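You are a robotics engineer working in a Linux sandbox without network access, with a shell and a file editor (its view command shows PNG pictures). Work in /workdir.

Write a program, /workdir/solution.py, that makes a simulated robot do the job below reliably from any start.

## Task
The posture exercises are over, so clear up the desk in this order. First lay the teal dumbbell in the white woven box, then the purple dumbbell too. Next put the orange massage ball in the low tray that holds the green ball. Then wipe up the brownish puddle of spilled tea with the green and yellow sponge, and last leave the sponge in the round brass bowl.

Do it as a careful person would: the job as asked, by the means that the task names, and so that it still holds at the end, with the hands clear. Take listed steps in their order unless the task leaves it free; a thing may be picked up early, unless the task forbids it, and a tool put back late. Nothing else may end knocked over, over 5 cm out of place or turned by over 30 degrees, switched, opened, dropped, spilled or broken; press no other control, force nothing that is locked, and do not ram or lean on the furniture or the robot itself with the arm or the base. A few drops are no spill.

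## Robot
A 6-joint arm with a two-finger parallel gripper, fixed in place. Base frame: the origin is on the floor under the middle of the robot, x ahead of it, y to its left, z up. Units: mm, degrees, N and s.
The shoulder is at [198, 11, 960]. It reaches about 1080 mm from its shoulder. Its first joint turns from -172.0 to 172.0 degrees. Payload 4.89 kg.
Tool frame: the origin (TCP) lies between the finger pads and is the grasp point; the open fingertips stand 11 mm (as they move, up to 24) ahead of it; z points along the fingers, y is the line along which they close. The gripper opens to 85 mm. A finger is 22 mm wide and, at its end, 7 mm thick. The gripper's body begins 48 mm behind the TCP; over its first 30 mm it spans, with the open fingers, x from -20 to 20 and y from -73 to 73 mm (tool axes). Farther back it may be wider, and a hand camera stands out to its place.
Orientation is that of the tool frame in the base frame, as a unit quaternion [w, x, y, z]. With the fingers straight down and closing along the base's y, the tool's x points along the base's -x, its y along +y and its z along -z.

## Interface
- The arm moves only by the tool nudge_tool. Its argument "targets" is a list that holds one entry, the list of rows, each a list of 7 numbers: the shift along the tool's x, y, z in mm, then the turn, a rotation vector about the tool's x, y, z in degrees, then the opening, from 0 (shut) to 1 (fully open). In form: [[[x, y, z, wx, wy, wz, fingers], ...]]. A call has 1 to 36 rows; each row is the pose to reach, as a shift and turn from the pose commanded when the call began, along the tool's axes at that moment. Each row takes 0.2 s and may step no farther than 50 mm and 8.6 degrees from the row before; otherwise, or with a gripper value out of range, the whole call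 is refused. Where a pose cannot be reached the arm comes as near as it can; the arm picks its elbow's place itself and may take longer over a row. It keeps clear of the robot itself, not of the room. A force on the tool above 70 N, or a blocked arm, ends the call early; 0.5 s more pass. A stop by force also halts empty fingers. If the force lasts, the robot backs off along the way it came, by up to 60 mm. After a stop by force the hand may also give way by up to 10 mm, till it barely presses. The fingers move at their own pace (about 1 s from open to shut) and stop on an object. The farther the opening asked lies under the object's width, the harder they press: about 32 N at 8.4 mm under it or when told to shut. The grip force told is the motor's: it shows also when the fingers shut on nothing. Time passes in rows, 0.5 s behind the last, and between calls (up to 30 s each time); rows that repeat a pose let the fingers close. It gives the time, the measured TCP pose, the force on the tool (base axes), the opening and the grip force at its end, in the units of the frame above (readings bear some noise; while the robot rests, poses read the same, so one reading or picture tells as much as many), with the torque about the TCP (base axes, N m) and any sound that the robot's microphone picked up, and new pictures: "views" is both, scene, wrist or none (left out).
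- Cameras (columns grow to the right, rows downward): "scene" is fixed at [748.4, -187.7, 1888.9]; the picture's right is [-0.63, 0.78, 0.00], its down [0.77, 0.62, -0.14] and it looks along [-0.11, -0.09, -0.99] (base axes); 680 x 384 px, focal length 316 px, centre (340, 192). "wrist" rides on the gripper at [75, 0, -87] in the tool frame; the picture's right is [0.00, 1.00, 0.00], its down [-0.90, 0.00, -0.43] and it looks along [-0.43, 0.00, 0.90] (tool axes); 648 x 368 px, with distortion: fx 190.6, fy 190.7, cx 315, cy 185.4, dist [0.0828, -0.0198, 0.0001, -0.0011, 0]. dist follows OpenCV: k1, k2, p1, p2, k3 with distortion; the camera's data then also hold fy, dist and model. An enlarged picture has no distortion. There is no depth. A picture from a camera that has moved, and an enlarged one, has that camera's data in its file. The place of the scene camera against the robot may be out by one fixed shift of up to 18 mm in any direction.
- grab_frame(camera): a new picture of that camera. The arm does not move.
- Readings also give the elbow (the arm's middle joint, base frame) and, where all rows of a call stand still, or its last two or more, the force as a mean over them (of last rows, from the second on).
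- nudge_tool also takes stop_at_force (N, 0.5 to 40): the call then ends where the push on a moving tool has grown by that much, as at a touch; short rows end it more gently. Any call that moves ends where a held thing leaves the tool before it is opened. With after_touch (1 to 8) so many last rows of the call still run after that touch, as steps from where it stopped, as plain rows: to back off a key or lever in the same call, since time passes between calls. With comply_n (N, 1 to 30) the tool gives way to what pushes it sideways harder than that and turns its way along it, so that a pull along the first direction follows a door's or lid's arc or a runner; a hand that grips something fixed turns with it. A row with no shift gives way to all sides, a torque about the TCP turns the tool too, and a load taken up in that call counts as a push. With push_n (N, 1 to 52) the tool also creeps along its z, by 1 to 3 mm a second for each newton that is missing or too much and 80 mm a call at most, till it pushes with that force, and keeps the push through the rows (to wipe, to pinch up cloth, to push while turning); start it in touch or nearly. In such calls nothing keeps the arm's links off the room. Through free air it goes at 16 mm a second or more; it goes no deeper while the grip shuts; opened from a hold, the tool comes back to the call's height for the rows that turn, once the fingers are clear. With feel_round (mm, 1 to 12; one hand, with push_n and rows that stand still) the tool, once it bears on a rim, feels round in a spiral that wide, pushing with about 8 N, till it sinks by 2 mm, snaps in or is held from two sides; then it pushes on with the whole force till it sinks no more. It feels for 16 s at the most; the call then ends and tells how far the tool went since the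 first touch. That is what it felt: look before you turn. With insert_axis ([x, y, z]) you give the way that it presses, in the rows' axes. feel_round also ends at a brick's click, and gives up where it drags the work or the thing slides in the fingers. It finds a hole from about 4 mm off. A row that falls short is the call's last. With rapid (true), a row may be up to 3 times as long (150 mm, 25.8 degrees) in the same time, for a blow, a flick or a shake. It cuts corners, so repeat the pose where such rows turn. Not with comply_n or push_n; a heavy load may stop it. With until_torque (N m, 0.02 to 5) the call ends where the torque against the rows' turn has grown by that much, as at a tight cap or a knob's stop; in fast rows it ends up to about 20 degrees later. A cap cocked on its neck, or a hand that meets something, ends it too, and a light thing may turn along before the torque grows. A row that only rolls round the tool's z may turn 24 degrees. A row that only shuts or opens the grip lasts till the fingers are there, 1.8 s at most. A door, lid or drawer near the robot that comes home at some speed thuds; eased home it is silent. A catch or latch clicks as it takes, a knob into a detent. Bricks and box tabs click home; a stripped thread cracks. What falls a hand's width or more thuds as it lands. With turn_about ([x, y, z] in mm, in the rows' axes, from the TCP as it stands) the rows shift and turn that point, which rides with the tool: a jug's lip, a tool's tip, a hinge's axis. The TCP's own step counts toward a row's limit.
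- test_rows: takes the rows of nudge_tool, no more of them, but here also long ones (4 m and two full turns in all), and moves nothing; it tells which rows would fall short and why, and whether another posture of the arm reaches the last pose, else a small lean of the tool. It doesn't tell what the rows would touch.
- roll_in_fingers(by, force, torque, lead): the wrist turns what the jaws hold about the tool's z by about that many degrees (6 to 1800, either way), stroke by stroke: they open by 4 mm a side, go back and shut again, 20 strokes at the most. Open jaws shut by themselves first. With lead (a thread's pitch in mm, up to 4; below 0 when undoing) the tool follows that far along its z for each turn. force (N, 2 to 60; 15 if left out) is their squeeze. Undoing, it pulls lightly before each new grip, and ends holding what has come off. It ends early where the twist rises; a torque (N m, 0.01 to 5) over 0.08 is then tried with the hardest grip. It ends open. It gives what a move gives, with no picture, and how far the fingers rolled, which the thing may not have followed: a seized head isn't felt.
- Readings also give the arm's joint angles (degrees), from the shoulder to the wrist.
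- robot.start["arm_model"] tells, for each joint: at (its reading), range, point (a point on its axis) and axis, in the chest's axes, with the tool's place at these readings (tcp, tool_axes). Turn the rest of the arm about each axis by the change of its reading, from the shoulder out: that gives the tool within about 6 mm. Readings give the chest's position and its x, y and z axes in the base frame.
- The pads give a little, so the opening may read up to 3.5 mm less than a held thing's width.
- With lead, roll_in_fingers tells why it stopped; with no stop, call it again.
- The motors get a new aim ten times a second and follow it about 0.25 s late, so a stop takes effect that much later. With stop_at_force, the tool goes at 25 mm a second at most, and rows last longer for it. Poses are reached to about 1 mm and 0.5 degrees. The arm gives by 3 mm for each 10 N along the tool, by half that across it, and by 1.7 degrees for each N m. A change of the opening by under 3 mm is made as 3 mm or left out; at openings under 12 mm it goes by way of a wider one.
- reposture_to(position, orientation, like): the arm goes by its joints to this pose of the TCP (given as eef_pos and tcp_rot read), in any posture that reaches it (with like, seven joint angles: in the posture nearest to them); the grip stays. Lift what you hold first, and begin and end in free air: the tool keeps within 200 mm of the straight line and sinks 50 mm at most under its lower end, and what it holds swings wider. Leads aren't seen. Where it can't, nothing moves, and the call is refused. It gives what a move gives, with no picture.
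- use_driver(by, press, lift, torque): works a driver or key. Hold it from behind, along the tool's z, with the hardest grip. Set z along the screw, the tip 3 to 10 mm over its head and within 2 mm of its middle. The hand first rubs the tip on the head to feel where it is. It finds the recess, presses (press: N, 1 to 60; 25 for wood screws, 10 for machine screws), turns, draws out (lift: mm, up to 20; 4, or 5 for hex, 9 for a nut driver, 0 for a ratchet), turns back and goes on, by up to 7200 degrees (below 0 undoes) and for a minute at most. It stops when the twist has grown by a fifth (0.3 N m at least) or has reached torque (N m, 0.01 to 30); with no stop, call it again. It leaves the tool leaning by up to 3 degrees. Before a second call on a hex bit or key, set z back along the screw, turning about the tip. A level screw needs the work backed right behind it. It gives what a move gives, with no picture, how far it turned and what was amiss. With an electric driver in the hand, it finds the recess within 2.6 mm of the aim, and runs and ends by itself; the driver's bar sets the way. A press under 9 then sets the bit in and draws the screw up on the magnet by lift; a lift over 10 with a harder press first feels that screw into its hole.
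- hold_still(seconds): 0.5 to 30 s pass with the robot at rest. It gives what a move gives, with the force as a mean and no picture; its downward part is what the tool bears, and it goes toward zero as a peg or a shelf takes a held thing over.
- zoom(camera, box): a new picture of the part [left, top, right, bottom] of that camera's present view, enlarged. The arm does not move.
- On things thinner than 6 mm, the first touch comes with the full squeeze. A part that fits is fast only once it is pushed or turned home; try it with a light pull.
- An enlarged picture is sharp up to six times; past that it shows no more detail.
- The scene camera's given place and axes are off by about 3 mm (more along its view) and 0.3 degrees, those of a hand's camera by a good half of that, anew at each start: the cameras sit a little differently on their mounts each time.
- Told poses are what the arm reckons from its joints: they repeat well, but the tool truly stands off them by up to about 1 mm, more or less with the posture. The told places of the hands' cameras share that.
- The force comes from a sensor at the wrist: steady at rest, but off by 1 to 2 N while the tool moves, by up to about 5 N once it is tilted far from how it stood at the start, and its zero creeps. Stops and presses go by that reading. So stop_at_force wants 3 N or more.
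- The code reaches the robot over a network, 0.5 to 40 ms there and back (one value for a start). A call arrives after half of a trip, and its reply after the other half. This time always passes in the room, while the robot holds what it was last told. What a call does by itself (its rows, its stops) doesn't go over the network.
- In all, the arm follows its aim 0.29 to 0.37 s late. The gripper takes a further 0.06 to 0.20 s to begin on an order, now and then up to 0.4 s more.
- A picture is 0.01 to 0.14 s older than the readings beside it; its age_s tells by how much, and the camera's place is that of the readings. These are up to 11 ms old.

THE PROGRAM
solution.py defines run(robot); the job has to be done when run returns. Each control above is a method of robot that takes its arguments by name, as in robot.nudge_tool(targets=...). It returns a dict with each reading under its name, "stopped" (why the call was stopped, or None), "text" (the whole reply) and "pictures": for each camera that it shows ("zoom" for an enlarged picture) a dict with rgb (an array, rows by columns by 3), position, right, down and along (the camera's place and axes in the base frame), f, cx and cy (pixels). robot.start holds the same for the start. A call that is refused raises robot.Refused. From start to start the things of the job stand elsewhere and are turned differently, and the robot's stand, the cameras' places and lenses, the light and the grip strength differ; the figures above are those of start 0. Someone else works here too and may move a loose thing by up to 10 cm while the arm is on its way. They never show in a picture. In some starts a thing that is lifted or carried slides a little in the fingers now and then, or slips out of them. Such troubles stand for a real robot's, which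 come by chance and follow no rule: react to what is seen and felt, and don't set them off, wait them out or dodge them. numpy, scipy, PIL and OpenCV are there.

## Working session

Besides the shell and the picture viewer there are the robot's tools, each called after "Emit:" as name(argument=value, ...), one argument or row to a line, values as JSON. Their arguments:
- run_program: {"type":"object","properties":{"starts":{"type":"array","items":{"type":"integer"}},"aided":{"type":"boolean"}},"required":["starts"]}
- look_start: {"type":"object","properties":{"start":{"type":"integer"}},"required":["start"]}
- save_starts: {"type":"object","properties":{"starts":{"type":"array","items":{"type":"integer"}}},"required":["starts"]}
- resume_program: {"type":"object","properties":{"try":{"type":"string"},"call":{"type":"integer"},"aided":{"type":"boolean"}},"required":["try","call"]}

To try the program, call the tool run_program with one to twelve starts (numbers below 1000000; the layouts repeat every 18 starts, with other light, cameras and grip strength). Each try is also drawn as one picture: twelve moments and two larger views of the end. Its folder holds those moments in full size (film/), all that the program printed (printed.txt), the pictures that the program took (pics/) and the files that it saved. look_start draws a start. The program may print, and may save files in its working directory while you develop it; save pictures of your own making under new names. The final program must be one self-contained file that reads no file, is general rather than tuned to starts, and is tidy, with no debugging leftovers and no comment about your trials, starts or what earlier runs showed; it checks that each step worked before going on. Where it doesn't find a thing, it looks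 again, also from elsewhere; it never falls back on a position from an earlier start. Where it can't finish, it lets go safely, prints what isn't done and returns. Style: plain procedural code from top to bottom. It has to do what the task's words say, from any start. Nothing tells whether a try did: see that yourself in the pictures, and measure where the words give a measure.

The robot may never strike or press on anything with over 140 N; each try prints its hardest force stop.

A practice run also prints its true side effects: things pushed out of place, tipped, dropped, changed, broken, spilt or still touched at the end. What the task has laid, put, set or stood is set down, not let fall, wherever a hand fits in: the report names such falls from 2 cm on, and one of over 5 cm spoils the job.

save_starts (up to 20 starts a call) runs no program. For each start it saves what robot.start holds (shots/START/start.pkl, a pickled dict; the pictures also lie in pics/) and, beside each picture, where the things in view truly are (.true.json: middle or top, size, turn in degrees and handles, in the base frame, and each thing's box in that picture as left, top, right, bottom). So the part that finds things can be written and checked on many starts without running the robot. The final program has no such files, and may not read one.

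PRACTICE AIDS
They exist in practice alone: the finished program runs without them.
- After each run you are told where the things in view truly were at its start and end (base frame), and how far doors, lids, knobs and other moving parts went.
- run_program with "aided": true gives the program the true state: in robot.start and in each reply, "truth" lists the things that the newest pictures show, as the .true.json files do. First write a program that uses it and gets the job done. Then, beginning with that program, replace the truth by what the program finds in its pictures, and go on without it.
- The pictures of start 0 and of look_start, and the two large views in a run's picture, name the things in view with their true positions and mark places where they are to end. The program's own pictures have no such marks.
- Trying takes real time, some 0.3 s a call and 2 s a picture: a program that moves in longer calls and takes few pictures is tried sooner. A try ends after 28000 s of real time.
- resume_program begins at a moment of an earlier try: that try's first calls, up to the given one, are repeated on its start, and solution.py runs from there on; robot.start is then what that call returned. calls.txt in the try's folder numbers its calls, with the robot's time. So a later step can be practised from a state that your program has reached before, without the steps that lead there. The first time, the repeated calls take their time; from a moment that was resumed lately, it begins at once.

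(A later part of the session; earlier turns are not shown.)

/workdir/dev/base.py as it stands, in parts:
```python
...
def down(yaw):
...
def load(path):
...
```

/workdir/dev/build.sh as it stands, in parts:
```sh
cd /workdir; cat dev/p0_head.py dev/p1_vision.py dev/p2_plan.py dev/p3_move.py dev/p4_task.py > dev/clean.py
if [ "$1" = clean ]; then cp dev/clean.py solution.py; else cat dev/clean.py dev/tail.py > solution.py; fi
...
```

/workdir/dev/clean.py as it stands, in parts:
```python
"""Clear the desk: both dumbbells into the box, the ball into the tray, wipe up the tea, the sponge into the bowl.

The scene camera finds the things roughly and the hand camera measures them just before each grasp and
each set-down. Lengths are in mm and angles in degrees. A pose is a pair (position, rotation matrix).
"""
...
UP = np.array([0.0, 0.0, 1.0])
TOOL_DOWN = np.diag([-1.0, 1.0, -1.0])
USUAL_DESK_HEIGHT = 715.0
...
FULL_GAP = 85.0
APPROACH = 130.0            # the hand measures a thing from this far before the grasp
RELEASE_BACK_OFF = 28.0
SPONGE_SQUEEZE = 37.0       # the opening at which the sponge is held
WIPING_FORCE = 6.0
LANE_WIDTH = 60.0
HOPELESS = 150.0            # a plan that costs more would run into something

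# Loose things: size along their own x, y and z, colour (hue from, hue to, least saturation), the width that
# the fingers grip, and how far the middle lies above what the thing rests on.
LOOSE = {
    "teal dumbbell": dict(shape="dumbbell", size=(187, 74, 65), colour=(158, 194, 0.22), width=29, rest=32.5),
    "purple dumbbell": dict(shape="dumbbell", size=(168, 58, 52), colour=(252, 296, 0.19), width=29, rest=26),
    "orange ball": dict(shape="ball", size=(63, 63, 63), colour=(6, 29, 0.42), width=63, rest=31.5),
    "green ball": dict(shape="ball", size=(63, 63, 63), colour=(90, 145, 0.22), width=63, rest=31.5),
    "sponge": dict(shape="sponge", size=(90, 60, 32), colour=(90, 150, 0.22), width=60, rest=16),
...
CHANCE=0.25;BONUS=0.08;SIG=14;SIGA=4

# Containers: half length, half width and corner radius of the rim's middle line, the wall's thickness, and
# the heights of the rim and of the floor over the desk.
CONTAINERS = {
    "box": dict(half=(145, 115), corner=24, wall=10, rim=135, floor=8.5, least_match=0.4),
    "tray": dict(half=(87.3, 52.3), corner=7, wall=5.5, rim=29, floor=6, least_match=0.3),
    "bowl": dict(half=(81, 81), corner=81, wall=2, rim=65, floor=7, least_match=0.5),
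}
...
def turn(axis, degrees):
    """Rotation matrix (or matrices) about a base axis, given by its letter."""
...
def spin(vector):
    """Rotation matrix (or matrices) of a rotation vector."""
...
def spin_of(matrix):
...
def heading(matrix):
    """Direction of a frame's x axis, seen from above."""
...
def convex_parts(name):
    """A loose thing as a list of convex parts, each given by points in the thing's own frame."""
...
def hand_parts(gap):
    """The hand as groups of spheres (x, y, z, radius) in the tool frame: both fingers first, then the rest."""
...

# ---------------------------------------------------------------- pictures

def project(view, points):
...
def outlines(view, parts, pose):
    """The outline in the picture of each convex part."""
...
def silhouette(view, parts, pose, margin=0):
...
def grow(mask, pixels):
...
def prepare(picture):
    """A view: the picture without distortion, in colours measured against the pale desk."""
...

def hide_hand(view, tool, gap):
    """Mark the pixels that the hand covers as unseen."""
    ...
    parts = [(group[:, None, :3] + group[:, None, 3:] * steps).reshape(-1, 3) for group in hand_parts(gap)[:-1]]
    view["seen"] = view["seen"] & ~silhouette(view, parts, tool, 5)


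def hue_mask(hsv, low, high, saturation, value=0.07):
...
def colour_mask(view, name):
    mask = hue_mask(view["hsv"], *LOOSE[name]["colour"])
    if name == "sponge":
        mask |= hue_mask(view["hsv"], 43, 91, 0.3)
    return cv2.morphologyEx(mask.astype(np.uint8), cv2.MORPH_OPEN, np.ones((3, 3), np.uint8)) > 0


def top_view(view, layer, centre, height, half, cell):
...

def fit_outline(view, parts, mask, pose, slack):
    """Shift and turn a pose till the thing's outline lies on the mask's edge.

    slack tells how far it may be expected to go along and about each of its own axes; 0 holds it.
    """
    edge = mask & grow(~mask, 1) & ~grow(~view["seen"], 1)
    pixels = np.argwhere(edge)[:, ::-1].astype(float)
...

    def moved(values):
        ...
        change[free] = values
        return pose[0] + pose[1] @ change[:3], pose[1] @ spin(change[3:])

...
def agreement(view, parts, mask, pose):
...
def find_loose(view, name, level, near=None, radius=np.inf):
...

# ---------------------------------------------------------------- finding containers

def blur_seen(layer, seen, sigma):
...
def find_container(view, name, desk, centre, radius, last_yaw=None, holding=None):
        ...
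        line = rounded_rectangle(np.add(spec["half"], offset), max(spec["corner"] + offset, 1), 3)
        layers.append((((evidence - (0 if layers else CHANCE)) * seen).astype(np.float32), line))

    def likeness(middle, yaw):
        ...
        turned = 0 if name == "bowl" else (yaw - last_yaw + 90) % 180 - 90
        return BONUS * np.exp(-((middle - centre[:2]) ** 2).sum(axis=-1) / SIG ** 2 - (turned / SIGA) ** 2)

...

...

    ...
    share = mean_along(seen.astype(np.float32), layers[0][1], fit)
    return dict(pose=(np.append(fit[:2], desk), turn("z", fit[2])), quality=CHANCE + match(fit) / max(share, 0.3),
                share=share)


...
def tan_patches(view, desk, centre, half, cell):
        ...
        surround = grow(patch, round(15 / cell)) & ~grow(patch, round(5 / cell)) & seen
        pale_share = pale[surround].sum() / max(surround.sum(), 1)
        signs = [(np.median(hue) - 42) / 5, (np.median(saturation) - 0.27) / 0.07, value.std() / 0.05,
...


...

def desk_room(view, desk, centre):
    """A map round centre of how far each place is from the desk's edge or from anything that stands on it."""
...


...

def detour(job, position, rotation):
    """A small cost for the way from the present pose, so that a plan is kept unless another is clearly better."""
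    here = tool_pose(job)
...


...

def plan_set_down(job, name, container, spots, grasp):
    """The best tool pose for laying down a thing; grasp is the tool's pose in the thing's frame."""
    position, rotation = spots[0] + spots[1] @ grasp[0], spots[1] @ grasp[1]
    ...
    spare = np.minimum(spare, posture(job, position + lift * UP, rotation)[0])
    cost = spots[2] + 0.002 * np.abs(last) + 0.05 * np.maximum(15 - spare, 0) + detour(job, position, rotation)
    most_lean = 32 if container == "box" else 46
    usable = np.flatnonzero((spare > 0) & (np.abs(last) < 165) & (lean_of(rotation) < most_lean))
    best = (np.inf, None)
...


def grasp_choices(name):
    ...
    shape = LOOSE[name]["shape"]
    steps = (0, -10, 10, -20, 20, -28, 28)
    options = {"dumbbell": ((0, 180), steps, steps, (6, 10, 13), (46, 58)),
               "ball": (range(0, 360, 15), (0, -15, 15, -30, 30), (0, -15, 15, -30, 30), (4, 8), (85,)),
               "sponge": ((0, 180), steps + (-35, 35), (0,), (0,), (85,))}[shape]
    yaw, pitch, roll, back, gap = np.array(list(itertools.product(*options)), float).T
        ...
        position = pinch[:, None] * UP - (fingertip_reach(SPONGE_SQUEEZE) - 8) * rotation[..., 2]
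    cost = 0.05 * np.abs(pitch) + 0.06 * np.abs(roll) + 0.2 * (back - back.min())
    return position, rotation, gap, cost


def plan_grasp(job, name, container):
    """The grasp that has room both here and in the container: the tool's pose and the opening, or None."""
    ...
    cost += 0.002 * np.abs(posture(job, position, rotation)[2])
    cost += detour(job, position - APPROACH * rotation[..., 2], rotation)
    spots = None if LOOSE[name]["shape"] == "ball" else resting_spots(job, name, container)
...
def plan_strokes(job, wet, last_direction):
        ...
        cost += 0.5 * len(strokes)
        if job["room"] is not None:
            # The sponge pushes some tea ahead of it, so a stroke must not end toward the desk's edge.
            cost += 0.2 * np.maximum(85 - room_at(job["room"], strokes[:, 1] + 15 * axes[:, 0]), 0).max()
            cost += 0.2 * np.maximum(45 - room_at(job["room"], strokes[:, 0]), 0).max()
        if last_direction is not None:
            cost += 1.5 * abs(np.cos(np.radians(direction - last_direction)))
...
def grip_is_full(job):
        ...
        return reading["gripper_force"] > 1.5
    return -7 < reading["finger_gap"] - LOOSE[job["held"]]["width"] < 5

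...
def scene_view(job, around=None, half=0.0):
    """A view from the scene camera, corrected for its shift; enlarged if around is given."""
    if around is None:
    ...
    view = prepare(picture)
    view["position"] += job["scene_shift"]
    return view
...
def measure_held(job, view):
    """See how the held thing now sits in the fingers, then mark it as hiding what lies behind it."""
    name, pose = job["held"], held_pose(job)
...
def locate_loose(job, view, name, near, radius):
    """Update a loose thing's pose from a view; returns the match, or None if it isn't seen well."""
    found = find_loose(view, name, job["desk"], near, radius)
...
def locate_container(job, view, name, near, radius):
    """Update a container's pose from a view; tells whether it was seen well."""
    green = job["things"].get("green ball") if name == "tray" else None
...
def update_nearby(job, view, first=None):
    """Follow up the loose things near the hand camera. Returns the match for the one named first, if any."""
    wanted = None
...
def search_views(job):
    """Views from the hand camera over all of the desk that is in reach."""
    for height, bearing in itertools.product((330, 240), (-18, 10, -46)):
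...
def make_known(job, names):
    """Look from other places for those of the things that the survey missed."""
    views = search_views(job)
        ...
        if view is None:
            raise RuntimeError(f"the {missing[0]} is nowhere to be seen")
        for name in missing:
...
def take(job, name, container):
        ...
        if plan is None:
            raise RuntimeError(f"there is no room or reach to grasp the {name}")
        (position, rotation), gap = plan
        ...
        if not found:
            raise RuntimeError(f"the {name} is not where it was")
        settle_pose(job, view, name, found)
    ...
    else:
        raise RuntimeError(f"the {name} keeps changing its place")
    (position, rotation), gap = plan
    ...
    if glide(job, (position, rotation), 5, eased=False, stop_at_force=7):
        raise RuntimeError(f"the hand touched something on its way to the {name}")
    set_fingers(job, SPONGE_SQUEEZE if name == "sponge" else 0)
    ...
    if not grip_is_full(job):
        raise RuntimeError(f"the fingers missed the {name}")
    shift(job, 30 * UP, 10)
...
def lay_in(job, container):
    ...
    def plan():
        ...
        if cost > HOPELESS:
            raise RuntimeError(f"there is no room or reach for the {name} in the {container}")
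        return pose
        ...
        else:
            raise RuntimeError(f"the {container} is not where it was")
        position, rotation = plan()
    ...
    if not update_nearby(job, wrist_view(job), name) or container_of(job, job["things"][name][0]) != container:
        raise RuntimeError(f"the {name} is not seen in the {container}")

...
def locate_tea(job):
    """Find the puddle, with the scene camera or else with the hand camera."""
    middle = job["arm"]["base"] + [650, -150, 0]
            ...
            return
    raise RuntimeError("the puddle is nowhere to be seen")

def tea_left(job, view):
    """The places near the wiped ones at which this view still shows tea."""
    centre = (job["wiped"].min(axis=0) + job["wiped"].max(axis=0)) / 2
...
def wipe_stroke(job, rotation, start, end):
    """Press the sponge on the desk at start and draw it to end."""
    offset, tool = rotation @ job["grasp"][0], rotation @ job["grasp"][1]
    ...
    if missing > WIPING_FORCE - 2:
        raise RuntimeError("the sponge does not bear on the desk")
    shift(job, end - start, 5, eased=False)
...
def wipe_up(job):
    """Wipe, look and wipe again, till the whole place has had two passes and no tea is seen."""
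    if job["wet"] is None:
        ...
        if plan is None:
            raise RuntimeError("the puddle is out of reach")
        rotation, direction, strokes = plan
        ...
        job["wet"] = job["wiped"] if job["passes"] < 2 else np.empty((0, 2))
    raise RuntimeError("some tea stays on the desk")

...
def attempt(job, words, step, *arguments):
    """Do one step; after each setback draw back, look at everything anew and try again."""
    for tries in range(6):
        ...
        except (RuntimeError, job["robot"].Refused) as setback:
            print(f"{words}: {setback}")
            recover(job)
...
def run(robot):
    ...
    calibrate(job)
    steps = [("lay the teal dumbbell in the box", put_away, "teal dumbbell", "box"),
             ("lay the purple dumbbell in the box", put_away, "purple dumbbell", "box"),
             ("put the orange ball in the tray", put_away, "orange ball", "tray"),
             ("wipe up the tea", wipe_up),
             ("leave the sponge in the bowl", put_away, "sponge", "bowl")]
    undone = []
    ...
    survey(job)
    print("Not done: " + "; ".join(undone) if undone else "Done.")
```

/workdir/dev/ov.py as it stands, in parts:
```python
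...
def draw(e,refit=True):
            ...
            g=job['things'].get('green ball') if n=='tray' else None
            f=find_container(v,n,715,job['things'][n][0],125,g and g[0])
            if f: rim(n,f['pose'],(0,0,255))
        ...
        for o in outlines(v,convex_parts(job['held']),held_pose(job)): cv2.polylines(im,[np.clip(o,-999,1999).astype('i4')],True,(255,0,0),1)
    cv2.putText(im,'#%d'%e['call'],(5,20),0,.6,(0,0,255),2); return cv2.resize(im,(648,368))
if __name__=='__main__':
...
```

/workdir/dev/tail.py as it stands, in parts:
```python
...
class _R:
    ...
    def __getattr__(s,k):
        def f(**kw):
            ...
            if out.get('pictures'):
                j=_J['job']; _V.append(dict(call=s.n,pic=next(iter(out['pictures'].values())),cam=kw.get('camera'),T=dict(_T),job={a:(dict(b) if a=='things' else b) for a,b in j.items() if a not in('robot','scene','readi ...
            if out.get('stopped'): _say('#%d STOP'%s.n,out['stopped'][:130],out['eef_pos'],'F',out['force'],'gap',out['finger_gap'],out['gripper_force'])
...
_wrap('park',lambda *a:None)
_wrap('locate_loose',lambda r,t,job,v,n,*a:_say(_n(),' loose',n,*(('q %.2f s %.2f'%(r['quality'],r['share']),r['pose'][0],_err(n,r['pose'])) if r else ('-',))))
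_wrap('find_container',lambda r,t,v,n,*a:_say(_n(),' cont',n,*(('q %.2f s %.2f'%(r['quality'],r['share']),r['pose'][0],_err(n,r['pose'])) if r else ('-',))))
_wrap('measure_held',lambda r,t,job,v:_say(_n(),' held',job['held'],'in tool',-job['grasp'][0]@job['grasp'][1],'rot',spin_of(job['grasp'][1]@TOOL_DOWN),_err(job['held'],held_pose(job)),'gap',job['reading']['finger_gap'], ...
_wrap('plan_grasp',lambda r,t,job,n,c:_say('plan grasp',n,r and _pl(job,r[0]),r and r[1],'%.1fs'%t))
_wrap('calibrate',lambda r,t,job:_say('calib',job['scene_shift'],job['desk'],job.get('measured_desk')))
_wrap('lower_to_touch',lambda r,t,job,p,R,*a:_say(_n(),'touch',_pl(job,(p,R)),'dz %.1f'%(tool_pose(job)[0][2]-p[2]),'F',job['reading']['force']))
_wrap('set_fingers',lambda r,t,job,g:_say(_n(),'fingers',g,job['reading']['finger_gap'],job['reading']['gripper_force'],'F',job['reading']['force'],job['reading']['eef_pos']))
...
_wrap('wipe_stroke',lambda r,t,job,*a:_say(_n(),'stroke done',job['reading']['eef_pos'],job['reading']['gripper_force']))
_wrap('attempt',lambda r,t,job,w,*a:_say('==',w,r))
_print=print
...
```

View /workdir/dev/t.png

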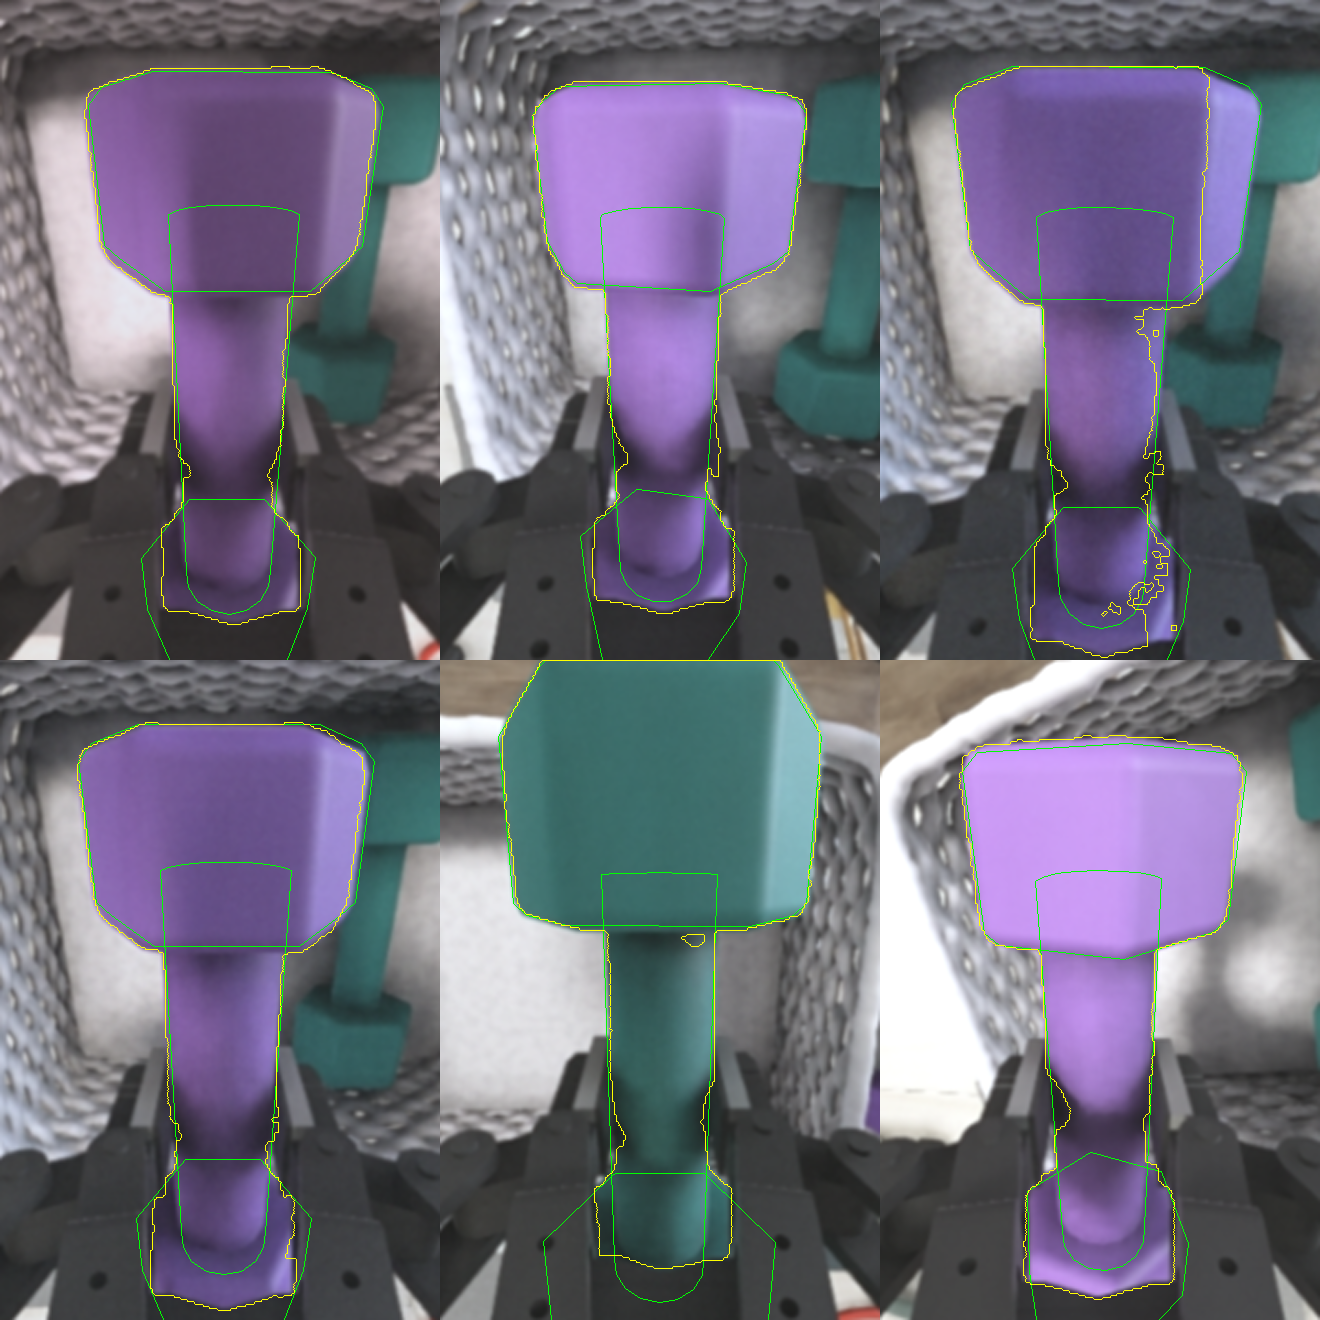

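```bash
cd /workdir; python3 - <<'E'
def sub(path, pairs):
    s=open(path).read()
    for a,b in pairs:
        assert s.count(a)==1,(path,a,s.count(a))
        s=s.replace(a,b)
    open(path,'w').write(s)
def between(path,a,b,new):
    s=open(path).read(); i=s.index(a); j=s.index(b,i) if b else len(s)
    open(path,'w').write(s[:i]+new+s[j:])

between('dev/p0_head.py','# Loose things:','# Containers:','''# Loose things: size along their own x, y and z, colours (hue from, hue to, least saturation), the width that
# the fingers grip, and how far the middle lies above what the thing rests on.
LOOSE = {
    "teal dumbbell": dict(shape="dumbbell", size=(187, 74, 65), colours=[(158, 194, 0.22)], width=29, rest=32.5),
    "purple dumbbell": dict(shape="dumbbell", size=(168, 58, 52), colours=[(252, 296, 0.19), (236, 253, 0.3)],
                            width=29, rest=26),
    "orange ball": dict(shape="ball", size=(63, 63, 63), colours=[(6, 29, 0.42)], width=61, rest=31.5),
    "green ball": dict(shape="ball", size=(63, 63, 63), colours=[(90, 145, 0.22)], width=61, rest=31.5),
    "sponge": dict(shape="sponge", size=(90, 60, 32), colours=[(90, 150, 0.22), (43, 91, 0.3)], width=60, rest=16),
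}
HANDLE_LENGTH = 100.0

''')
sub('dev/p0_head.py',[('wall=2, rim=65, floor=7,','wall=2, rim=65, floor=16,'),
 ('the heights of the rim and of the floor over the desk.','the heights over the desk of the rim and of the level on which a thing comes to rest.'),
 ('WIPING_FORCE = 6.0','SPONGE_SAG = 6.0            # how far the pinched sponge is pushed out of the fingers\nWIPING_FORCE = 6.0')])

sub('dev/p1_vision.py',[
('''    view["seen"] = view["seen"] & ~silhouette(view, parts, tool, 5)
''','''    hand = silhouette(view, parts, tool, 5)
    black = (view["hsv"][..., 1] < 0.2) & (view["hsv"][..., 2] < 0.4)
    view["seen"] = view["seen"] & ~hand & ~grow(black & grow(hand, 20), 2)
'''),
('''    mask = hue_mask(view["hsv"], *LOOSE[name]["colour"])
    if name == "sponge":
        mask |= hue_mask(view["hsv"], 43, 91, 0.3)
''','''    mask = np.any([hue_mask(view["hsv"], *colour) for colour in LOOSE[name]["colours"]], axis=0)
'''),
('def fit_outline(view, parts, mask, pose, slack):','def fit_outline(view, parts, mask, pose, slack, axes=None):'),
('''    slack tells how far it may be expected to go along and about each of its own axes; 0 holds it.
    """
''','''    slack tells how far it may be expected to go along and about each of the axes (its own if none are given);
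    0 holds it.
    """
    axes = pose[1] if axes is None else axes
'''),
('return pose[0] + pose[1] @ change[:3], pose[1] @ spin(change[3:])','return pose[0] + axes @ change[:3], spin(axes @ change[3:]) @ pose[1]'),
('''# ---------------------------------------------------------------- finding containers
''','''def find_aslant(view, name, level, flat):
    """A match for a dumbbell that lies on or leans against something, if that fits clearly better than flat."""
    parts, best, to_beat = convex_parts(name), flat, flat["quality"] + 0.04
    for pitch in (0, -30, 30):
        guess = (flat["pose"][0] + abs(pitch) * UP, flat["pose"][1] @ turn("y", pitch))
        position, rotation = fit_outline(view, parts, flat["mask"], guess, (40, 40, 40, 15, 25, 25))
        quality, share = agreement(view, parts, flat["mask"], (position, rotation))
        lowest = (position + np.vstack(parts) @ rotation.T)[:, 2].min()
        if quality > to_beat and lowest > level - 10 and position[2] > flat["pose"][0][2] + 6:
            unrolled = turn("z", heading(rotation)) @ turn("y", -np.degrees(np.arcsin(rotation[2, 0])))
            best, to_beat = dict(flat, pose=(position, unrolled), quality=quality, share=share), quality
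    return best


# ---------------------------------------------------------------- finding containers
'''),
('(0 if layers else CHANCE)','(0 if layers else CHANCE_MATCH)'),
('BONUS * np.exp(-((middle - centre[:2]) ** 2).sum(axis=-1) / SIG ** 2 - (turned / SIGA) ** 2)','0.08 * np.exp(-(((middle - centre[:2]) / 14) ** 2).sum(axis=-1) - (turned / 4) ** 2)'),
('''    return dict(pose=(np.append(fit[:2], desk), turn("z", fit[2])), quality=CHANCE + match(fit) / max(share, 0.3),
                share=share)''','''    return dict(pose=(np.append(fit[:2], desk), turn("z", fit[2])),
                quality=CHANCE_MATCH + match(fit) / max(share, 0.3), share=share)'''),
])
sub('dev/p0_head.py',[('''    "bowl": dict(half=(81, 81), corner=81, wall=2, rim=65, floor=16, least_match=0.5),
}
''','''    "bowl": dict(half=(81, 81), corner=81, wall=2, rim=65, floor=16, least_match=0.45),
}
CHANCE_MATCH = 0.25         # a line that is no rim may look this much like one
'''),('least_match=0.4)','least_match=0.5)'),('least_match=0.3)','least_match=0.5)')])
between('dev/p1_vision.py','def desk_room',None,'''def desk_edges(view, desk, centre):
    """The long straight edges of the desk near centre, each as an outward normal and a distance along it."""
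    cell = 2.5
    grey, seen, places = top_view(view, view["rgb"].mean(axis=2), centre, desk, 280, cell)
    grey = cv2.GaussianBlur(grey, (0, 0), 1.0)
    inside = ~grow(~seen, 4) & (np.linalg.norm(places - centre[:2], axis=2) < 280)
    slope = np.stack(np.gradient(grey)[::-1], axis=-1)[inside]
    candidates = []
    for angle in np.arange(0, 360, 2.0):
        normal = turn("z", angle)[:2, 0]
        station = np.round((places[inside] - centre[:2]) @ normal / cell).astype(int)
        darkening = np.clip(-slope @ normal / 0.02, -1, 1)[station > 8]
        profile = np.bincount(station[station > 8], darkening) / np.maximum(np.bincount(station[station > 8]), 150)
        candidates.append((profile.max(), angle, normal, centre[:2] @ normal + cell * (profile.argmax() - 1)))
    edges = []
    for strength, angle, normal, distance in sorted(candidates, key=lambda candidate: -candidate[0]):
        if strength > 0.3 and all(abs(normal @ other) < 0.05 for other, _ in edges):
            edges.append((normal, distance))
    return edges


def room_to_edge(edges, points):
    """How far points lie inside the desk's edges."""
    rooms = [distance - points[..., :2] @ normal for normal, distance in edges]
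    return np.min(rooms + [np.full(points.shape[:-1], 500.0)], axis=0)
''')

sub('dev/p2_plan.py',[
('''def detour(job, position, rotation):
    """A small cost for the way from the present pose, so that a plan is kept unless another is clearly better."""''','''def detour(job, position, rotation):
    """A small cost for the way from the present pose."""'''),
('''def plan_set_down(job, name, container, spots, grasp):
    """The best tool pose for laying down a thing; grasp is the tool's pose in the thing's frame."""''','''def plan_set_down(job, name, container, spots, grasp, inertia=1):
    """The cost and the best tool pose for laying down a thing.

    grasp is the tool's pose in the thing's frame. With more inertia, the plan stays nearer to the present pose.
    """'''),
('''    cost = spots[2] + 0.002 * np.abs(last) + 0.05 * np.maximum(15 - spare, 0) + detour(job, position, rotation)
''','''    cost = spots[2] + 0.002 * np.abs(last) + 0.05 * np.maximum(15 - spare, 0)
    cost = cost + inertia * detour(job, position, rotation)
'''),
('steps = (0, -10, 10, -20, 20, -28, 28)','steps = (0, -10, 10, -20, 20, -28, 28, -35, 35)'),
('''"sponge": ((0, 180), steps + (-35, 35), (0,), (0,), (85,))}''','''"sponge": ((0, 180), steps, (0,), (0,), (85, 74))}'''),
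('''    cost = 0.05 * np.abs(pitch) + 0.06 * np.abs(roll) + 0.2 * (back - back.min())
''','''    cost = 0.05 * np.abs(pitch) + 0.06 * np.abs(roll) + 0.2 * (back - back.min()) + 0.02 * (gap.max() - gap)
'''),
('def plan_grasp(job, name, container):','def plan_grasp(job, name, container, inertia=1):'),
('    cost += detour(job, position - APPROACH','    cost += inertia * detour(job, position - APPROACH'),
('''        if job["room"] is not None:
            # The sponge pushes some tea ahead of it, so a stroke must not end toward the desk's edge.
            cost += 0.2 * np.maximum(85 - room_at(job["room"], strokes[:, 1] + 15 * axes[:, 0]), 0).max()
            cost += 0.2 * np.maximum(45 - room_at(job["room"], strokes[:, 0]), 0).max()
''','''        # The sponge pushes some tea ahead of it, so a stroke must not end toward the desk's edge.
        cost += 0.2 * np.maximum(85 - room_to_edge(job["edges"], strokes[:, 1] + 15 * axes[:, 0]), 0).max()
        cost += 0.2 * np.maximum(45 - room_to_edge(job["edges"], strokes[:, 0]), 0).max()
'''),
])
sub('dev/p3_move.py',[('return -7 < reading["finger_gap"] - LOOSE[job["held"]]["width"] < 5','return abs(reading["finger_gap"] - LOOSE[job["held"]]["width"]) < 7')])
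E
cat > dev/p4_task.py <<'E'


# ---------------------------------------------------------------- looking

def scene_view(job, around=None, half=0.0):
    """A view from the scene camera, corrected for its shift; enlarged if around is given."""
    if around is None:
        picture = job["robot"].grab_frame(camera="scene")["pictures"]["scene"]
    else:
        whole = job["scene"]
        rows, columns = whole["seen"].shape
        size = half * whole["f"] / ((around - whole["position"]) @ whole["along"])
        u, v = np.clip(project(whole, around), size, [columns - size, rows - size])
        box = [int(max(u - size, 0)), int(max(v - size, 0)), int(u + size), int(v + size)]
        picture = job["robot"].zoom(camera="scene", box=box)["pictures"]["zoom"]
    view = prepare(picture)
    view["position"] += job["scene_shift"]
    return view


def wrist_view(job):
    """A view from the hand camera, corrected for its shift, without the hand and what it holds."""
    view = prepare(job["robot"].grab_frame(camera="wrist")["pictures"]["wrist"])
    view["position"] += job["wrist_shift"] * tool_pose(job)[1][:, 2]
    hide_hand(view, tool_pose(job), job["reading"]["finger_gap"])
    if job["held"]:
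        measure_held(job, view)
    return view


def centred(grasp):
    """The grasp with the thing in the middle between the fingers, where they draw it."""
    closing = grasp[1][:, 1]
    return grasp[0] - closing * (grasp[0] @ closing), grasp[1]


def measure_held(job, view):
    """See how the held thing now sits in the fingers, then mark it as hiding what lies behind it."""
    name, pose, tool = job["held"], held_pose(job), tool_pose(job)
    parts = convex_parts(name)
    count, labels = cv2.connectedComponents((colour_mask(view, name) & view["seen"]).astype(np.uint8))
    expected = silhouette(view, parts, pose)
    mask = np.isin(labels, [k for k in range(1, count) if expected[labels == k].mean() > 0.3])
    slack = {"dumbbell": (6, 3, 6, 4, 4, 0), "ball": (6, 3, 6, 0, 0, 0), "sponge": (6, 0, 0, 0, 0, 0)}
    fitted = fit_outline(view, parts, mask, pose, slack[LOOSE[name]["shape"]], tool[1])
    if agreement(view, parts, mask, fitted)[0] > 0.6:
        job["grasp"] = centred(grasp_of(tool, fitted))
    hidden = grow(mask, 4)
    if name == "sponge":
        hidden |= silhouette(view, parts, fitted, 12)
    view["seen"] = view["seen"] & ~hidden


def locate_loose(job, view, name, near, radius):
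    """Update a loose thing's pose from a view; returns the match, or None if it isn't seen well."""
    found = find_loose(view, name, job["desk"], near, radius)
    if not found:
        return None
    level = level_at(job, found["pose"][0])
    if level > job["desk"]:
        found = find_loose(view, name, level, found["pose"][0], 60) or found
    close = np.linalg.norm(found["pose"][0] - view["position"]) < 400
    if close and LOOSE[name]["shape"] == "dumbbell" and found["quality"] < 0.9:
        found = find_aslant(view, name, job["desk"], found)
    if found["quality"] < 0.5:
        return None
    job["things"][name] = found["pose"]
    return found


def locate_container(job, view, name, near, radius, last_yaw=None):
    """Update a container's pose from a view; tells whether it was seen well."""
    if view["position"][2] < job["desk"] + CONTAINERS[name]["rim"] + 45:
        return False
    green = job["things"].get("green ball") if name == "tray" and last_yaw is None else None
    found = find_container(view, name, job["desk"], near, radius, last_yaw, green and green[0])
    if not found or found["quality"] < CONTAINERS[name]["least_match"] or found["share"] < 0.3:
        return False
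    job["things"][name] = found["pose"]
    return True


def follow_container(job, view, name):
    """Look for a container round its last place; returns how far it has moved, or None if it isn't seen well."""
    centre, axes = job["things"][name]
    if not locate_container(job, view, name, centre, 125, heading(axes)):
        return None
    change = job["things"][name][0] - centre
    if np.linalg.norm(change) > 15:
        for other, (position, rotation) in job["things"].items():
            if other in LOOSE and rim_offset(name, (position - centre) @ axes) < -8:
                job["things"][other] = (position + change, rotation)
    return np.linalg.norm(change)


def follow_loose(job, view, first=None):
    """Follow up the loose things near the hand camera. Returns the match for the one named first, if any."""
    wanted = None
    for name in LOOSE:
        if name in job["things"]:
            before = job["things"][name]
            if name == first or np.linalg.norm(before[0][:2] - view["position"][:2]) < 330:
                found = locate_loose(job, view, name, before[0], 150)
                if name == first:
                    wanted = found
                elif found and (found["quality"] < 0.7 or found["share"] < 0.6):
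                    job["things"][name] = before
    return wanted


def desk_middle(job):
    return job["arm"]["base"] + [650, -150, 0]


def survey(job):
    """Find everything anew with the scene camera."""
    park(job)
    job["scene"] = view = scene_view(job)
    job["things"] = {}
    for name in ("box", "bowl"):
        locate_container(job, view, name, desk_middle(job), 750)
    for name in LOOSE:
        locate_loose(job, view, name, desk_middle(job), 750)
    if "green ball" in job["things"]:
        green = job["things"]["green ball"][0]
        locate_container(job, scene_view(job, green, 190), "tray", green, 80)


def look_from_above(job, place, height):
    """A view from the hand camera, held as nearly over a place as the arm can; what is held stays over the desk."""
    place = np.append(place[:2], job["desk"] + height)
    rotation = turn("z", np.arange(0, 360, 15)) @ facing_outward(job, place)
    position = place - rotation[..., 0] * (105 if job["held"] else 75)
    spare, _, last = posture(job, position, rotation)
    cost = 0.1 * np.maximum(-spare, 0) + np.where(np.abs(last) > 160, np.inf, 0)
    if job["held"]:
        cost += detour(job, position, rotation) + 0.05 * np.maximum(110 - room_to_edge(job["edges"], position), 0)
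    else:
        cost += 0.01 * np.abs(last)
    travel(job, (within_reach(job, position[cost.argmin()], rotation[cost.argmin()]), rotation[cost.argmin()]))
    return wrist_view(job)


def search_views(job):
    """Views from the hand camera over all of the desk that is in reach."""
    for height, bearing in itertools.product((330, 240), (-18, 10, -46)):
        yield look_from_above(job, job["arm"]["base"] + turn("z", bearing) @ [690, 0, 0], height)


def make_known(job, names):
    """Look from other places for those of the things that the survey missed."""
    views = search_views(job)
    while missing := [name for name in names if name not in job["things"]]:
        view = next(views, None)
        if view is None:
            raise RuntimeError(f"the {missing[0]} is nowhere to be seen")
        for name in missing:
            if name in LOOSE:
                locate_loose(job, view, name, view["position"], 450)
            elif name != "tray":
                locate_container(job, view, name, view["position"], 400)
            elif "green ball" in job["things"] or locate_loose(job, view, "green ball", view["position"], 450):
                locate_container(job, view, name, job["things"]["green ball"][0], 80)


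def calibrate(job):
    """Measure the desk's height and the shifts of both cameras on things that both of them see."""
    rough = {name: job["things"][name] for name in LOOSE if name in job["things"] and name != "green ball"}
    if len(rough) < 2:
        return
    view = look_from_above(job, np.mean([pose[0] for pose in rough.values()], axis=0) + [45, 0, 0], 280)
    rises = []
    for name, pose in rough.items():
        found = find_loose(view, name, job["desk"], pose[0], 60) if LOOSE[name]["shape"] == "dumbbell" else None
        if found and found["quality"] > 0.7 and found["share"] > 0.85:
            free = fit_outline(view, convex_parts(name), found["mask"], found["pose"], (30, 30, 30, 0, 0, 10))
            rises.append(free[0][2] - found["pose"][0][2])
    if rises:
        # The camera's mount accounts for a few mm; beyond that, the desk stands higher or lower.
        job["wrist_shift"] = np.clip(np.mean(rises), -8, 8)
        job["desk"] += np.mean(rises) - job["wrist_shift"]
        view["position"] -= job["wrist_shift"] * UP
    matches = [(find_loose(view, name, job["desk"], pose[0], 60), pose) for name, pose in rough.items()]
    shifts = [found["pose"][0] - pose[0] for found, pose in matches if found and found["quality"] > 0.7]
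    if len(shifts) >= 2:
        change = np.median(shifts, axis=0)
        job["scene_shift"] = job["scene_shift"] + change
        job["scene"]["position"] += change
        job["things"] = {name: (pose[0] + change, pose[1]) for name, pose in job["things"].items()}


# ---------------------------------------------------------------- taking and laying down

def backed_off(pose, distance):
    return pose[0] - distance * pose[1][:, 2], pose[1]


def line_up(job, name, container):
    """Bring the open hand before a thing and measure it; returns a grasp that also suits the container."""
    plan = plan_grasp(job, name, container)
    for _ in range(6):
        if plan:
            job["opening"] = float(plan[1])
            travel(job, backed_off(plan[0], APPROACH))
            view = wrist_view(job)
        else:
            job["opening"] = FULL_GAP
            view = look_from_above(job, job["things"][name][0], 215)
        inside = container_of(job, job["things"][name][0])
        if inside:
            follow_container(job, view, inside)
        if not follow_loose(job, view, name):
            raise RuntimeError(f"the {name} is not where it was")
        had_plan, plan = plan, plan_grasp(job, name, container, 5 if plan else 1)
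        if plan and is_at(job, backed_off(plan[0], APPROACH), 12, 5):
            job["opening"] = float(plan[1])
            return plan[0]
        if not plan and not had_plan:
            break
    raise RuntimeError(f"there is no room or reach to grasp the {name}")


def close_in(job, name, pose):
    """Move in to a grasp, looking on the way; tells whether the thing is still where it was measured."""
    measured = job["things"][name]
    for distance in (70, 0):
        if distance:
            glide(job, backed_off(pose, distance), 20)
        elif glide(job, pose, 5, eased=False, stop_at_force=7):
            raise RuntimeError(f"the hand touched something on its way to the {name}")
        found = follow_loose(job, wrist_view(job), name)
        if found and np.linalg.norm((found["pose"][0] - measured[0]) @ pose[1] * [1, 1.5, 0.5]) > 10:
            return False
        if not found and distance:
            return False
    job["things"][name] = measured
    return True


def take(job, name, container):
    """Grasp a thing and lift it."""
    for _ in range(4):
        pose = line_up(job, name, container)
        if close_in(job, name, pose):
            break
        glide(job, backed_off(pose, APPROACH), 20)
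    else:
        raise RuntimeError(f"the {name} keeps changing its place")
    gap = job["opening"]
    set_fingers(job, SPONGE_SQUEEZE if name == "sponge" else 0)
    position, rotation = grasp_of(tool_pose(job), job["things"].pop(name))
    if LOOSE[name]["shape"] == "ball":
        position, rotation = TOOL_DOWN @ rotation.T @ position, TOOL_DOWN
    if name == "sponge":
        position = position + SPONGE_SAG * UP
    job.update(held=name, grasp=centred((position, rotation)), origin=tool_pose(job))
    if not grip_is_full(job):
        job["held"] = None
        set_fingers(job, gap)
        raise RuntimeError(f"the fingers missed the {name}")
    job["laid"].discard(name)
    shift(job, 30 * UP, 10)
    shift(job, 60 * UP)


def hover(job, container):
    """Carry the held thing over the container and measure both again; returns the tool's pose for laying it down."""
    name, lift = job["held"], hover_lift(container) * UP

    def plan(inertia):
        spots = resting_spots(job, name, container)
        cost, pose = plan_set_down(job, name, container, spots, job["grasp"], inertia)
        if cost > HOPELESS:
            raise RuntimeError(f"there is no room or reach for the {name} in the {container}")
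        return pose

    position, rotation = plan(1)
    for _ in range(3):
        travel(job, (position + lift, rotation))
        over = position
        for rise in (0, 60, 60):
            if rise:
                shift(job, rise * UP)
            view = wrist_view(job)
            moved = follow_container(job, view, container)
            follow_loose(job, view)
            if moved is not None and moved < 15:
                break
        if moved is None:
            raise RuntimeError(f"the {container} is not where it was")
        position, rotation = plan(12)
        if np.linalg.norm(position - over) < 40:
            break
    travel(job, (position + lift, rotation))
    return position, rotation


def lower(job, container, position, rotation):
    """Lower the held thing till it touches; tells whether it now rests on the container's floor."""
    force = 6 if container == "box" else 3
    touched = glide(job, (position + 20 * UP, rotation), 5, eased=False, stop_at_force=force + 2)
    if not touched:
        touched = glide(job, (position - 18 * UP, rotation), 2, eased=False, stop_at_force=force)
    moved = follow_container(job, wrist_view(job), container) or 0
    spheres = body_spheres(job["held"])
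    lowest = (placed(spheres, *held_pose(job))[:, 2] - spheres[:, 3]).min()
    return touched and moved < 15 and lowest < job["desk"] + CONTAINERS[container]["floor"] + 12


def let_go(job):
    name, pose = job["held"], held_pose(job)
    job["held"] = None
    job["things"][name] = pose
    set_fingers(job, release_gap(name))
    shift(job, -RELEASE_BACK_OFF * tool_pose(job)[1][:, 2], 10)


def lies_in(job, name, container):
    return name in job["things"] and container_of(job, job["things"][name][0]) == container


def lay_in(job, container):
    """Set the held thing down inside the container, and see that it lies there."""
    name = job["held"]
    for _ in range(3):
        position, rotation = hover(job, container)
        if lower(job, container, position, rotation):
            break
        glide(job, (position + hover_lift(container) * UP, rotation), 25)
    else:
        raise RuntimeError(f"the {name} does not come to rest in the {container}")
    let_go(job)
    job["laid"].add(name)
    shift(job, (hover_lift(container) + 20) * UP)
    view = wrist_view(job)
    follow_container(job, view, container)
    if not follow_loose(job, view, name) or not lies_in(job, name, container):
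        raise RuntimeError(f"the {name} is not seen in the {container}")


def is_put_away(job, name, container):
    """Whether a thing lies in the container and was set down there; one that slipped in may lie badly."""
    return name in job["laid"] and lies_in(job, name, container)


def put_away(job, name, container):
    make_known(job, [container] if job["held"] else [container, name])
    if not is_put_away(job, name, container):
        if not job["held"]:
            take(job, name, container)
        lay_in(job, container)


def put_back(job):
    """Set the held thing down where it was taken from."""
    position, rotation = job["origin"]
    travel(job, (position + 100 * UP, rotation))
    if not glide(job, (position - 20 * UP, rotation), 4, eased=False, stop_at_force=4):
        raise RuntimeError(f"the {job['held']} finds nothing to rest on")
    let_go(job)


def recover(job):
    """After a setback: set down what is still held, and draw the hand up into free air."""
    for _ in range(4):
        try:
            rest(job, 2)
            if job["held"] and grip_is_full(job):
                shift(job, max(job["desk"] + 130 - tool_pose(job)[0][2], 0) * UP)
                put_back(job)
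            job["held"] = None
            position, rotation = tool_pose(job)
            if position[2] < job["desk"] + 70:
                shift(job, -RELEASE_BACK_OFF * rotation[:, 2], 10)
            shift(job, max(job["desk"] + 205 - tool_pose(job)[0][2], 0) * UP)
            return
        except (RuntimeError, job["robot"].Refused) as setback:
            print("While drawing back:", setback)


# ---------------------------------------------------------------- wiping

def middle_of(points):
    return (points.min(axis=0) + points.max(axis=0)) / 2


def locate_tea(job):
    """Find the puddle, with the scene camera or else with the hand camera."""
    for view in itertools.chain([job["scene"]], search_views(job)):
        wet = find_puddle(view, job["desk"], desk_middle(job), 700)
        if wet is not None:
            job.update(wet=wet, wiped=wet, edges=desk_edges(job["scene"], job["desk"], middle_of(wet)))
            return
    raise RuntimeError("the puddle is nowhere to be seen")


def tea_left(job, view):
    """The places near the wiped ones at which this view still shows tea."""
    left = [np.empty((0, 2))]
    for patch in tan_patches(view, job["desk"], middle_of(job["wiped"]), np.ptp(job["wiped"], axis=0).max() / 2 + 110, 1.25):
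        middle = patch["points"].mean(axis=0)
        on_desk = room_to_edge(job["edges"], middle) > 8 and not container_of(job, np.append(middle, job["desk"]))
        if patch["pale_share"] > 0.75 and on_desk and np.linalg.norm(job["wiped"] - middle, axis=1).min() < 70:
            left.append(patch["points"])
    return np.vstack(left)


def wipe_stroke(job, rotation, start, end):
    """Press the sponge on the desk at start and draw it to end."""
    offset, tool = rotation @ job["grasp"][0], rotation @ job["grasp"][1]
    travel(job, (start + offset + 85 * UP, tool))
    glide(job, (start + offset + 22 * UP, tool), 20)
    rest(job, 0.5)
    unloaded = job["reading"]["force"][2]
    fingers = np.vstack(hand_parts(SPONGE_SQUEEZE)[:2])
    lowest = job["desk"] + 5 - (fingers[:, :3] @ tool[2] - fingers[:, 3]).min()
    glide(job, (np.append((start + offset)[:2], lowest), tool), 2.5, eased=False, stop_at_force=4)
    for _ in range(4):
        rest(job, 0.5)
        missing = WIPING_FORCE - (job["reading"]["force"][2] - unloaded)
        deeper = min(missing, 3, tool_pose(job)[0][2] - lowest)
        if deeper < 0.7:
            break
        shift(job, -deeper * UP)
    if missing > WIPING_FORCE - 2:
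        raise RuntimeError("the sponge does not bear on the desk")
    shift(job, end - start, 5, eased=False)
    shift(job, 90 * UP)


def wipe_up(job):
    """Wipe, look and wipe again, till the whole place has had two passes and no tea is seen."""
    if job["wet"] is None:
        locate_tea(job)
    if is_wiped(job):
        return
    make_known(job, ["bowl", "sponge"])
    take(job, "sponge", "bowl")
    direction = None
    for _ in range(6):
        view = look_from_above(job, middle_of(job["wiped"]), 230)
        for name in ("bowl", "tray"):
            if name in job["things"] and np.linalg.norm(job["things"][name][0][:2] - view["position"][:2]) < 300:
                follow_container(job, view, name)
        follow_loose(job, view)
        job["wet"] = np.vstack([tea_left(job, view), job["wet"]])
        if not len(job["wet"]):
            return
        job["wiped"] = np.vstack([job["wiped"], job["wet"]])
        plan = plan_strokes(job, job["wet"], direction)
        if plan is None:
            raise RuntimeError("the puddle is out of reach")
        rotation, direction, strokes = plan
        for start, end in strokes:
            wipe_stroke(job, rotation, start, end)
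        job["passes"] += 1
        job["wet"] = job["wiped"] if job["passes"] < 2 else np.empty((0, 2))
    raise RuntimeError("some tea stays on the desk")


def is_wiped(job):
    """Whether the wiping was carried through and the scene camera's last view shows no tea."""
    return job["wet"] is not None and not len(job["wet"]) and len(tea_left(job, job["scene"])) < 100


# ---------------------------------------------------------------- the job

def attempt(job, words, step, *arguments):
    """Do one step; after each setback draw back, look at everything anew and try again."""
    setbacks = []
    while len(setbacks) < 7 and not any(setbacks.count(setback) > 3 for setback in setbacks):
        try:
            if setbacks:
                survey(job)
            step(job, *arguments)
            return
        except (RuntimeError, job["robot"].Refused) as setback:
            print(f"{words}: {setback}")
            setbacks.append(str(setback))
            recover(job)


def run(robot):
    job = dict(robot=robot, reading=robot.start, arm=arm_geometry(robot.start), opening=FULL_GAP, held=None,
               desk=USUAL_DESK_HEIGHT, scene_shift=np.zeros(3), wrist_shift=0.0, edges=[], things={}, laid=set(),
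               wet=None, passes=0)
    steps = [("lay the teal dumbbell in the box", put_away, is_put_away, "teal dumbbell", "box"),
             ("lay the purple dumbbell in the box", put_away, is_put_away, "purple dumbbell", "box"),
             ("put the orange ball in the tray", put_away, is_put_away, "orange ball", "tray"),
             ("wipe up the tea", wipe_up, is_wiped),
             ("leave the sponge in the bowl", put_away, is_put_away, "sponge", "bowl")]
    attempt(job, "look over the desk", survey)
    attempt(job, "measure the cameras", calibrate)
    for _ in range(2):
        for words, step, _, *arguments in steps:
            attempt(job, words, step, *arguments)
        attempt(job, "look over the desk", survey)
        undone = [words for words, _, holds, *arguments in steps if not holds(job, *arguments)]
        if not undone:
            break
    print("Not done: " + "; ".join(undone) if undone else "Done.")
E
python3 - <<'E'
s=open('/workdir/dev/tail.py').read()
s=s.replace("job.get('measured_desk')","'wrist %.1f'%job['wrist_shift']")
s=s.replace("_wrap('plan_grasp',lambda r,t,job,n,c:","_wrap('plan_grasp',lambda r,t,job,n,*c:")
s=s.replace("_wrap('lower_to_touch',lambda r,t,job,p,R,*a:_say(_n(),'touch',","_wrap('lower',lambda r,t,job,c,p,R,*a:_say(_n(),'touch',r,")
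s=s.replace("'rot',spin_of(job['grasp'][1]@TOOL_DOWN)","'pitch %.1f roll %.1f'%(np.degrees(np.arcsin(job['grasp'][1][0,2])),np.degrees(np.arcsin(job['grasp'][1][2,1])))")
s=s.replace("r['pose'][0],_err(n,r['pose'])) if r else ('-',))))\n_wrap('find_container'","r['pose'][0],_err(n,r['pose']),'ASLANT %.0f'%np.degrees(np.arcsin(r['pose'][1][2,0])) if abs(r['pose'][1][2,0])>1e-3 else '') if r else ('-',))))\n_wrap('find_container'")
s=s.replace("not in('robot','scene','reading','room')","not in('robot','scene','reading','laid')")
s=s.replace("_wrap('attempt',","_wrap('desk_edges',lambda r,t,*a:_say('edges',r))\n_wrap('attempt',")
open('/workdir/dev/tail.py','w').write(s)
s=open('/workdir/dev/ov.py').read()
s=s.replace("        hide_hand(v","        v['position']+=job.get('wrist_shift',0)*tool_pose(job)[1][:,2]\n        hide_hand(v")
s=s.replace("f=find_container(v,n,715,job['things'][n][0],125,g and g[0])","f=find_container(v,n,715,job['things'][n][0],125,heading(job['things'][n][1]))")
s=s.replace("    cv2.putText(im,'#%d'","""    if e['cam']=='wrist' and refit:
        follow_loose(job,v)
        for n in LOOSE:
            if n in job['things'] and np.linalg.norm(job['things'][n][0][:2]-v['position'][:2])<250:
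                for o in outlines(v,convex_parts(n),job['things'][n]): cv2.polylines(im,[np.clip(o,-999,1999).astype('i4')],True,(0,0,255),1)
    cv2.putText(im,'#%d'""")
open('/workdir/dev/ov.py','w').write(s)
E
sed -i '/^CHANCE=0.25/d' dev/p0_head.py; sh dev/build.sh
cat > dev/t_edge.py <<'E'
import sys,pickle,time
exec(open('dev/clean.py').read())
np.set_printoptions(precision=2,suppress=True)
for s in range(38):
    v=prepare(pickle.load(open(f'shots/{s}/start.pkl','rb'))['pictures']['scene'])
    wet=find_puddle(v,715,np.array([710,-150,0.]),700); c=middle_of(wet); t=time.time()
    print(s,c.round(),[(n,round(d-n@c)) for n,d in desk_edges(v,715,c)],round(time.time()-t,1))
E
python3 dev/t_edge.py
```

```text
1435 solution.py
0 [671.  41.] [(array([-1.,  0.]), 120), (array([0., 1.]), 150)] 0.2
1 [696.  34.] [(array([-1.,  0.]), 115), (array([0., 1.]), 152)] 0.2
2 [649.  94.] [(array([-1.,  0.]), 122), (array([0.03, 1.  ]), 150)] 0.2
3 [656.  95.] [(array([-0.99,  0.14]), 85), (array([-0.1 , -0.99]), 258)] 0.2
4 [659. 138.] [(array([-0.03,  1.  ]), 150), (array([-1.,  0.]), 105)] 0.2
5 [596.  92.] [(array([-1.,  0.]), 110), (array([0., 1.]), 158)] 0.2
6 [605.  85.] [(array([-1.  , -0.03]), 110), (array([-0.03,  1.  ]), 155)] 0.2
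7 [636.  89.] [(array([-1.,  0.]), 108), (array([0., 1.]), 155)] 0.2
8 [664.  96.] [(array([-1.,  0.]), 115), (array([0.03, 1.  ]), 152)] 0.2
9 [658.  86.] [(array([-1.,  0.]), 112), (array([0., 1.]), 152)] 0.2
10 [654.  48.] [(array([-0.03,  1.  ]), 150), (array([-1.  , -0.03]), 120)] 0.2
11 [654.  99.] [(array([-1.  ,  0.03]), 115), (array([0.03, 1.  ]), 150)] 0.2
12 [706.  96.] [(array([0., 1.]), 148), (array([-1.,  0.]), 115)] 0.2
13 [674.  44.] [(array([-1.  ,  0.03]), 118), (array([0., 1.]), 155)] 0.2
14 [719.  82.] [(array([-1.,  0.]), 110), (array([-0.03, -1.  ]), 245)] 0.2
15 [661. 149.] [(array([0., 1.]), 147), (array([-1.,  0.]), 120)] 0.2
16 [596.  90.] [(array([0., 1.]), 150), (array([-1.,  0.]), 112)] 0.2
17 [719.  94.] [(array([0.03, 1.  ]), 153), (array([-1.  ,  0.07]), 110)] 0.2
18 [654.  31.] [(array([-1.  ,  0.03]), 115), (array([0., 1.]), 155)] 0.2
19 [714.  39.] [(array([0., 1.]), 150), (array([-1.,  0.]), 115)] 0.2
20 [665.  92.] [(array([-1.  ,  0.03]), 115), (array([0., 1.]), 145)] 0.2
21 [640.  95.] [(array([-1.,  0.]), 105), (array([0., 1.]), 152)] 0.2
22 [651. 140.] [(array([-1.  , -0.07]), 188), (array([-0.03,  1.  ]), 155)] 0.2
23 [606. 102.] [(array([-1.  , -0.03]), 110), (array([0., 1.]), 155)] 0.2
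24 [595.  99.] [(array([-1.,  0.]), 105), (array([0.03, 1.  ]), 155)] 0.2
25 [645.  96.] [(array([-1.  ,  0.03]), 102), (array([0., 1.]), 160)] 0.2
26 [662. 110.] [(array([-1.,  0.]), 122), (array([0., 1.]), 155)] 0.2
27 [660. 105.] [(array([-1.,  0.]), 112), (array([0., 1.]), 157)] 0.2
28 [669.  51.] [(array([0., 1.]), 155), (array([-1.,  0.]), 120)] 0.2
29 [666. 101.] [(array([-1.,  0.]), 120), (array([0.03, 1.  ]), 150)] 0.2
30 [715.  91.] [(array([0., 1.]), 155), (array([-1.  ,  0.03]), 115)] 0.2
31 [656.  39.] [(array([-1.  ,  0.03]), 115), (array([0., 1.]), 148)] 0.2
32 [698.  98.] [(array([-1.,  0.]), 112), (array([-0.03, -1.  ]), 245)] 0.2
33 [664. 138.] [(array([-1.,  0.]), 118), (array([0., 1.]), 147)] 0.2
34 [591.  90.] [(array([-0.03,  1.  ]), 148), (array([-1.  , -0.03]), 110)] 0.2
35 [721.  94.] [(array([-1.  ,  0.03]), 115), (array([0., 1.]), 150)] 0.2
36 [660.  50.] [(array([0., 1.]), 155), (array([-1.  , -0.03]), 118)] 0.2
37 [710.  40.] [(array([-1.,  0.]), 110), (array([0., 1.]), 148)] 0.2
```

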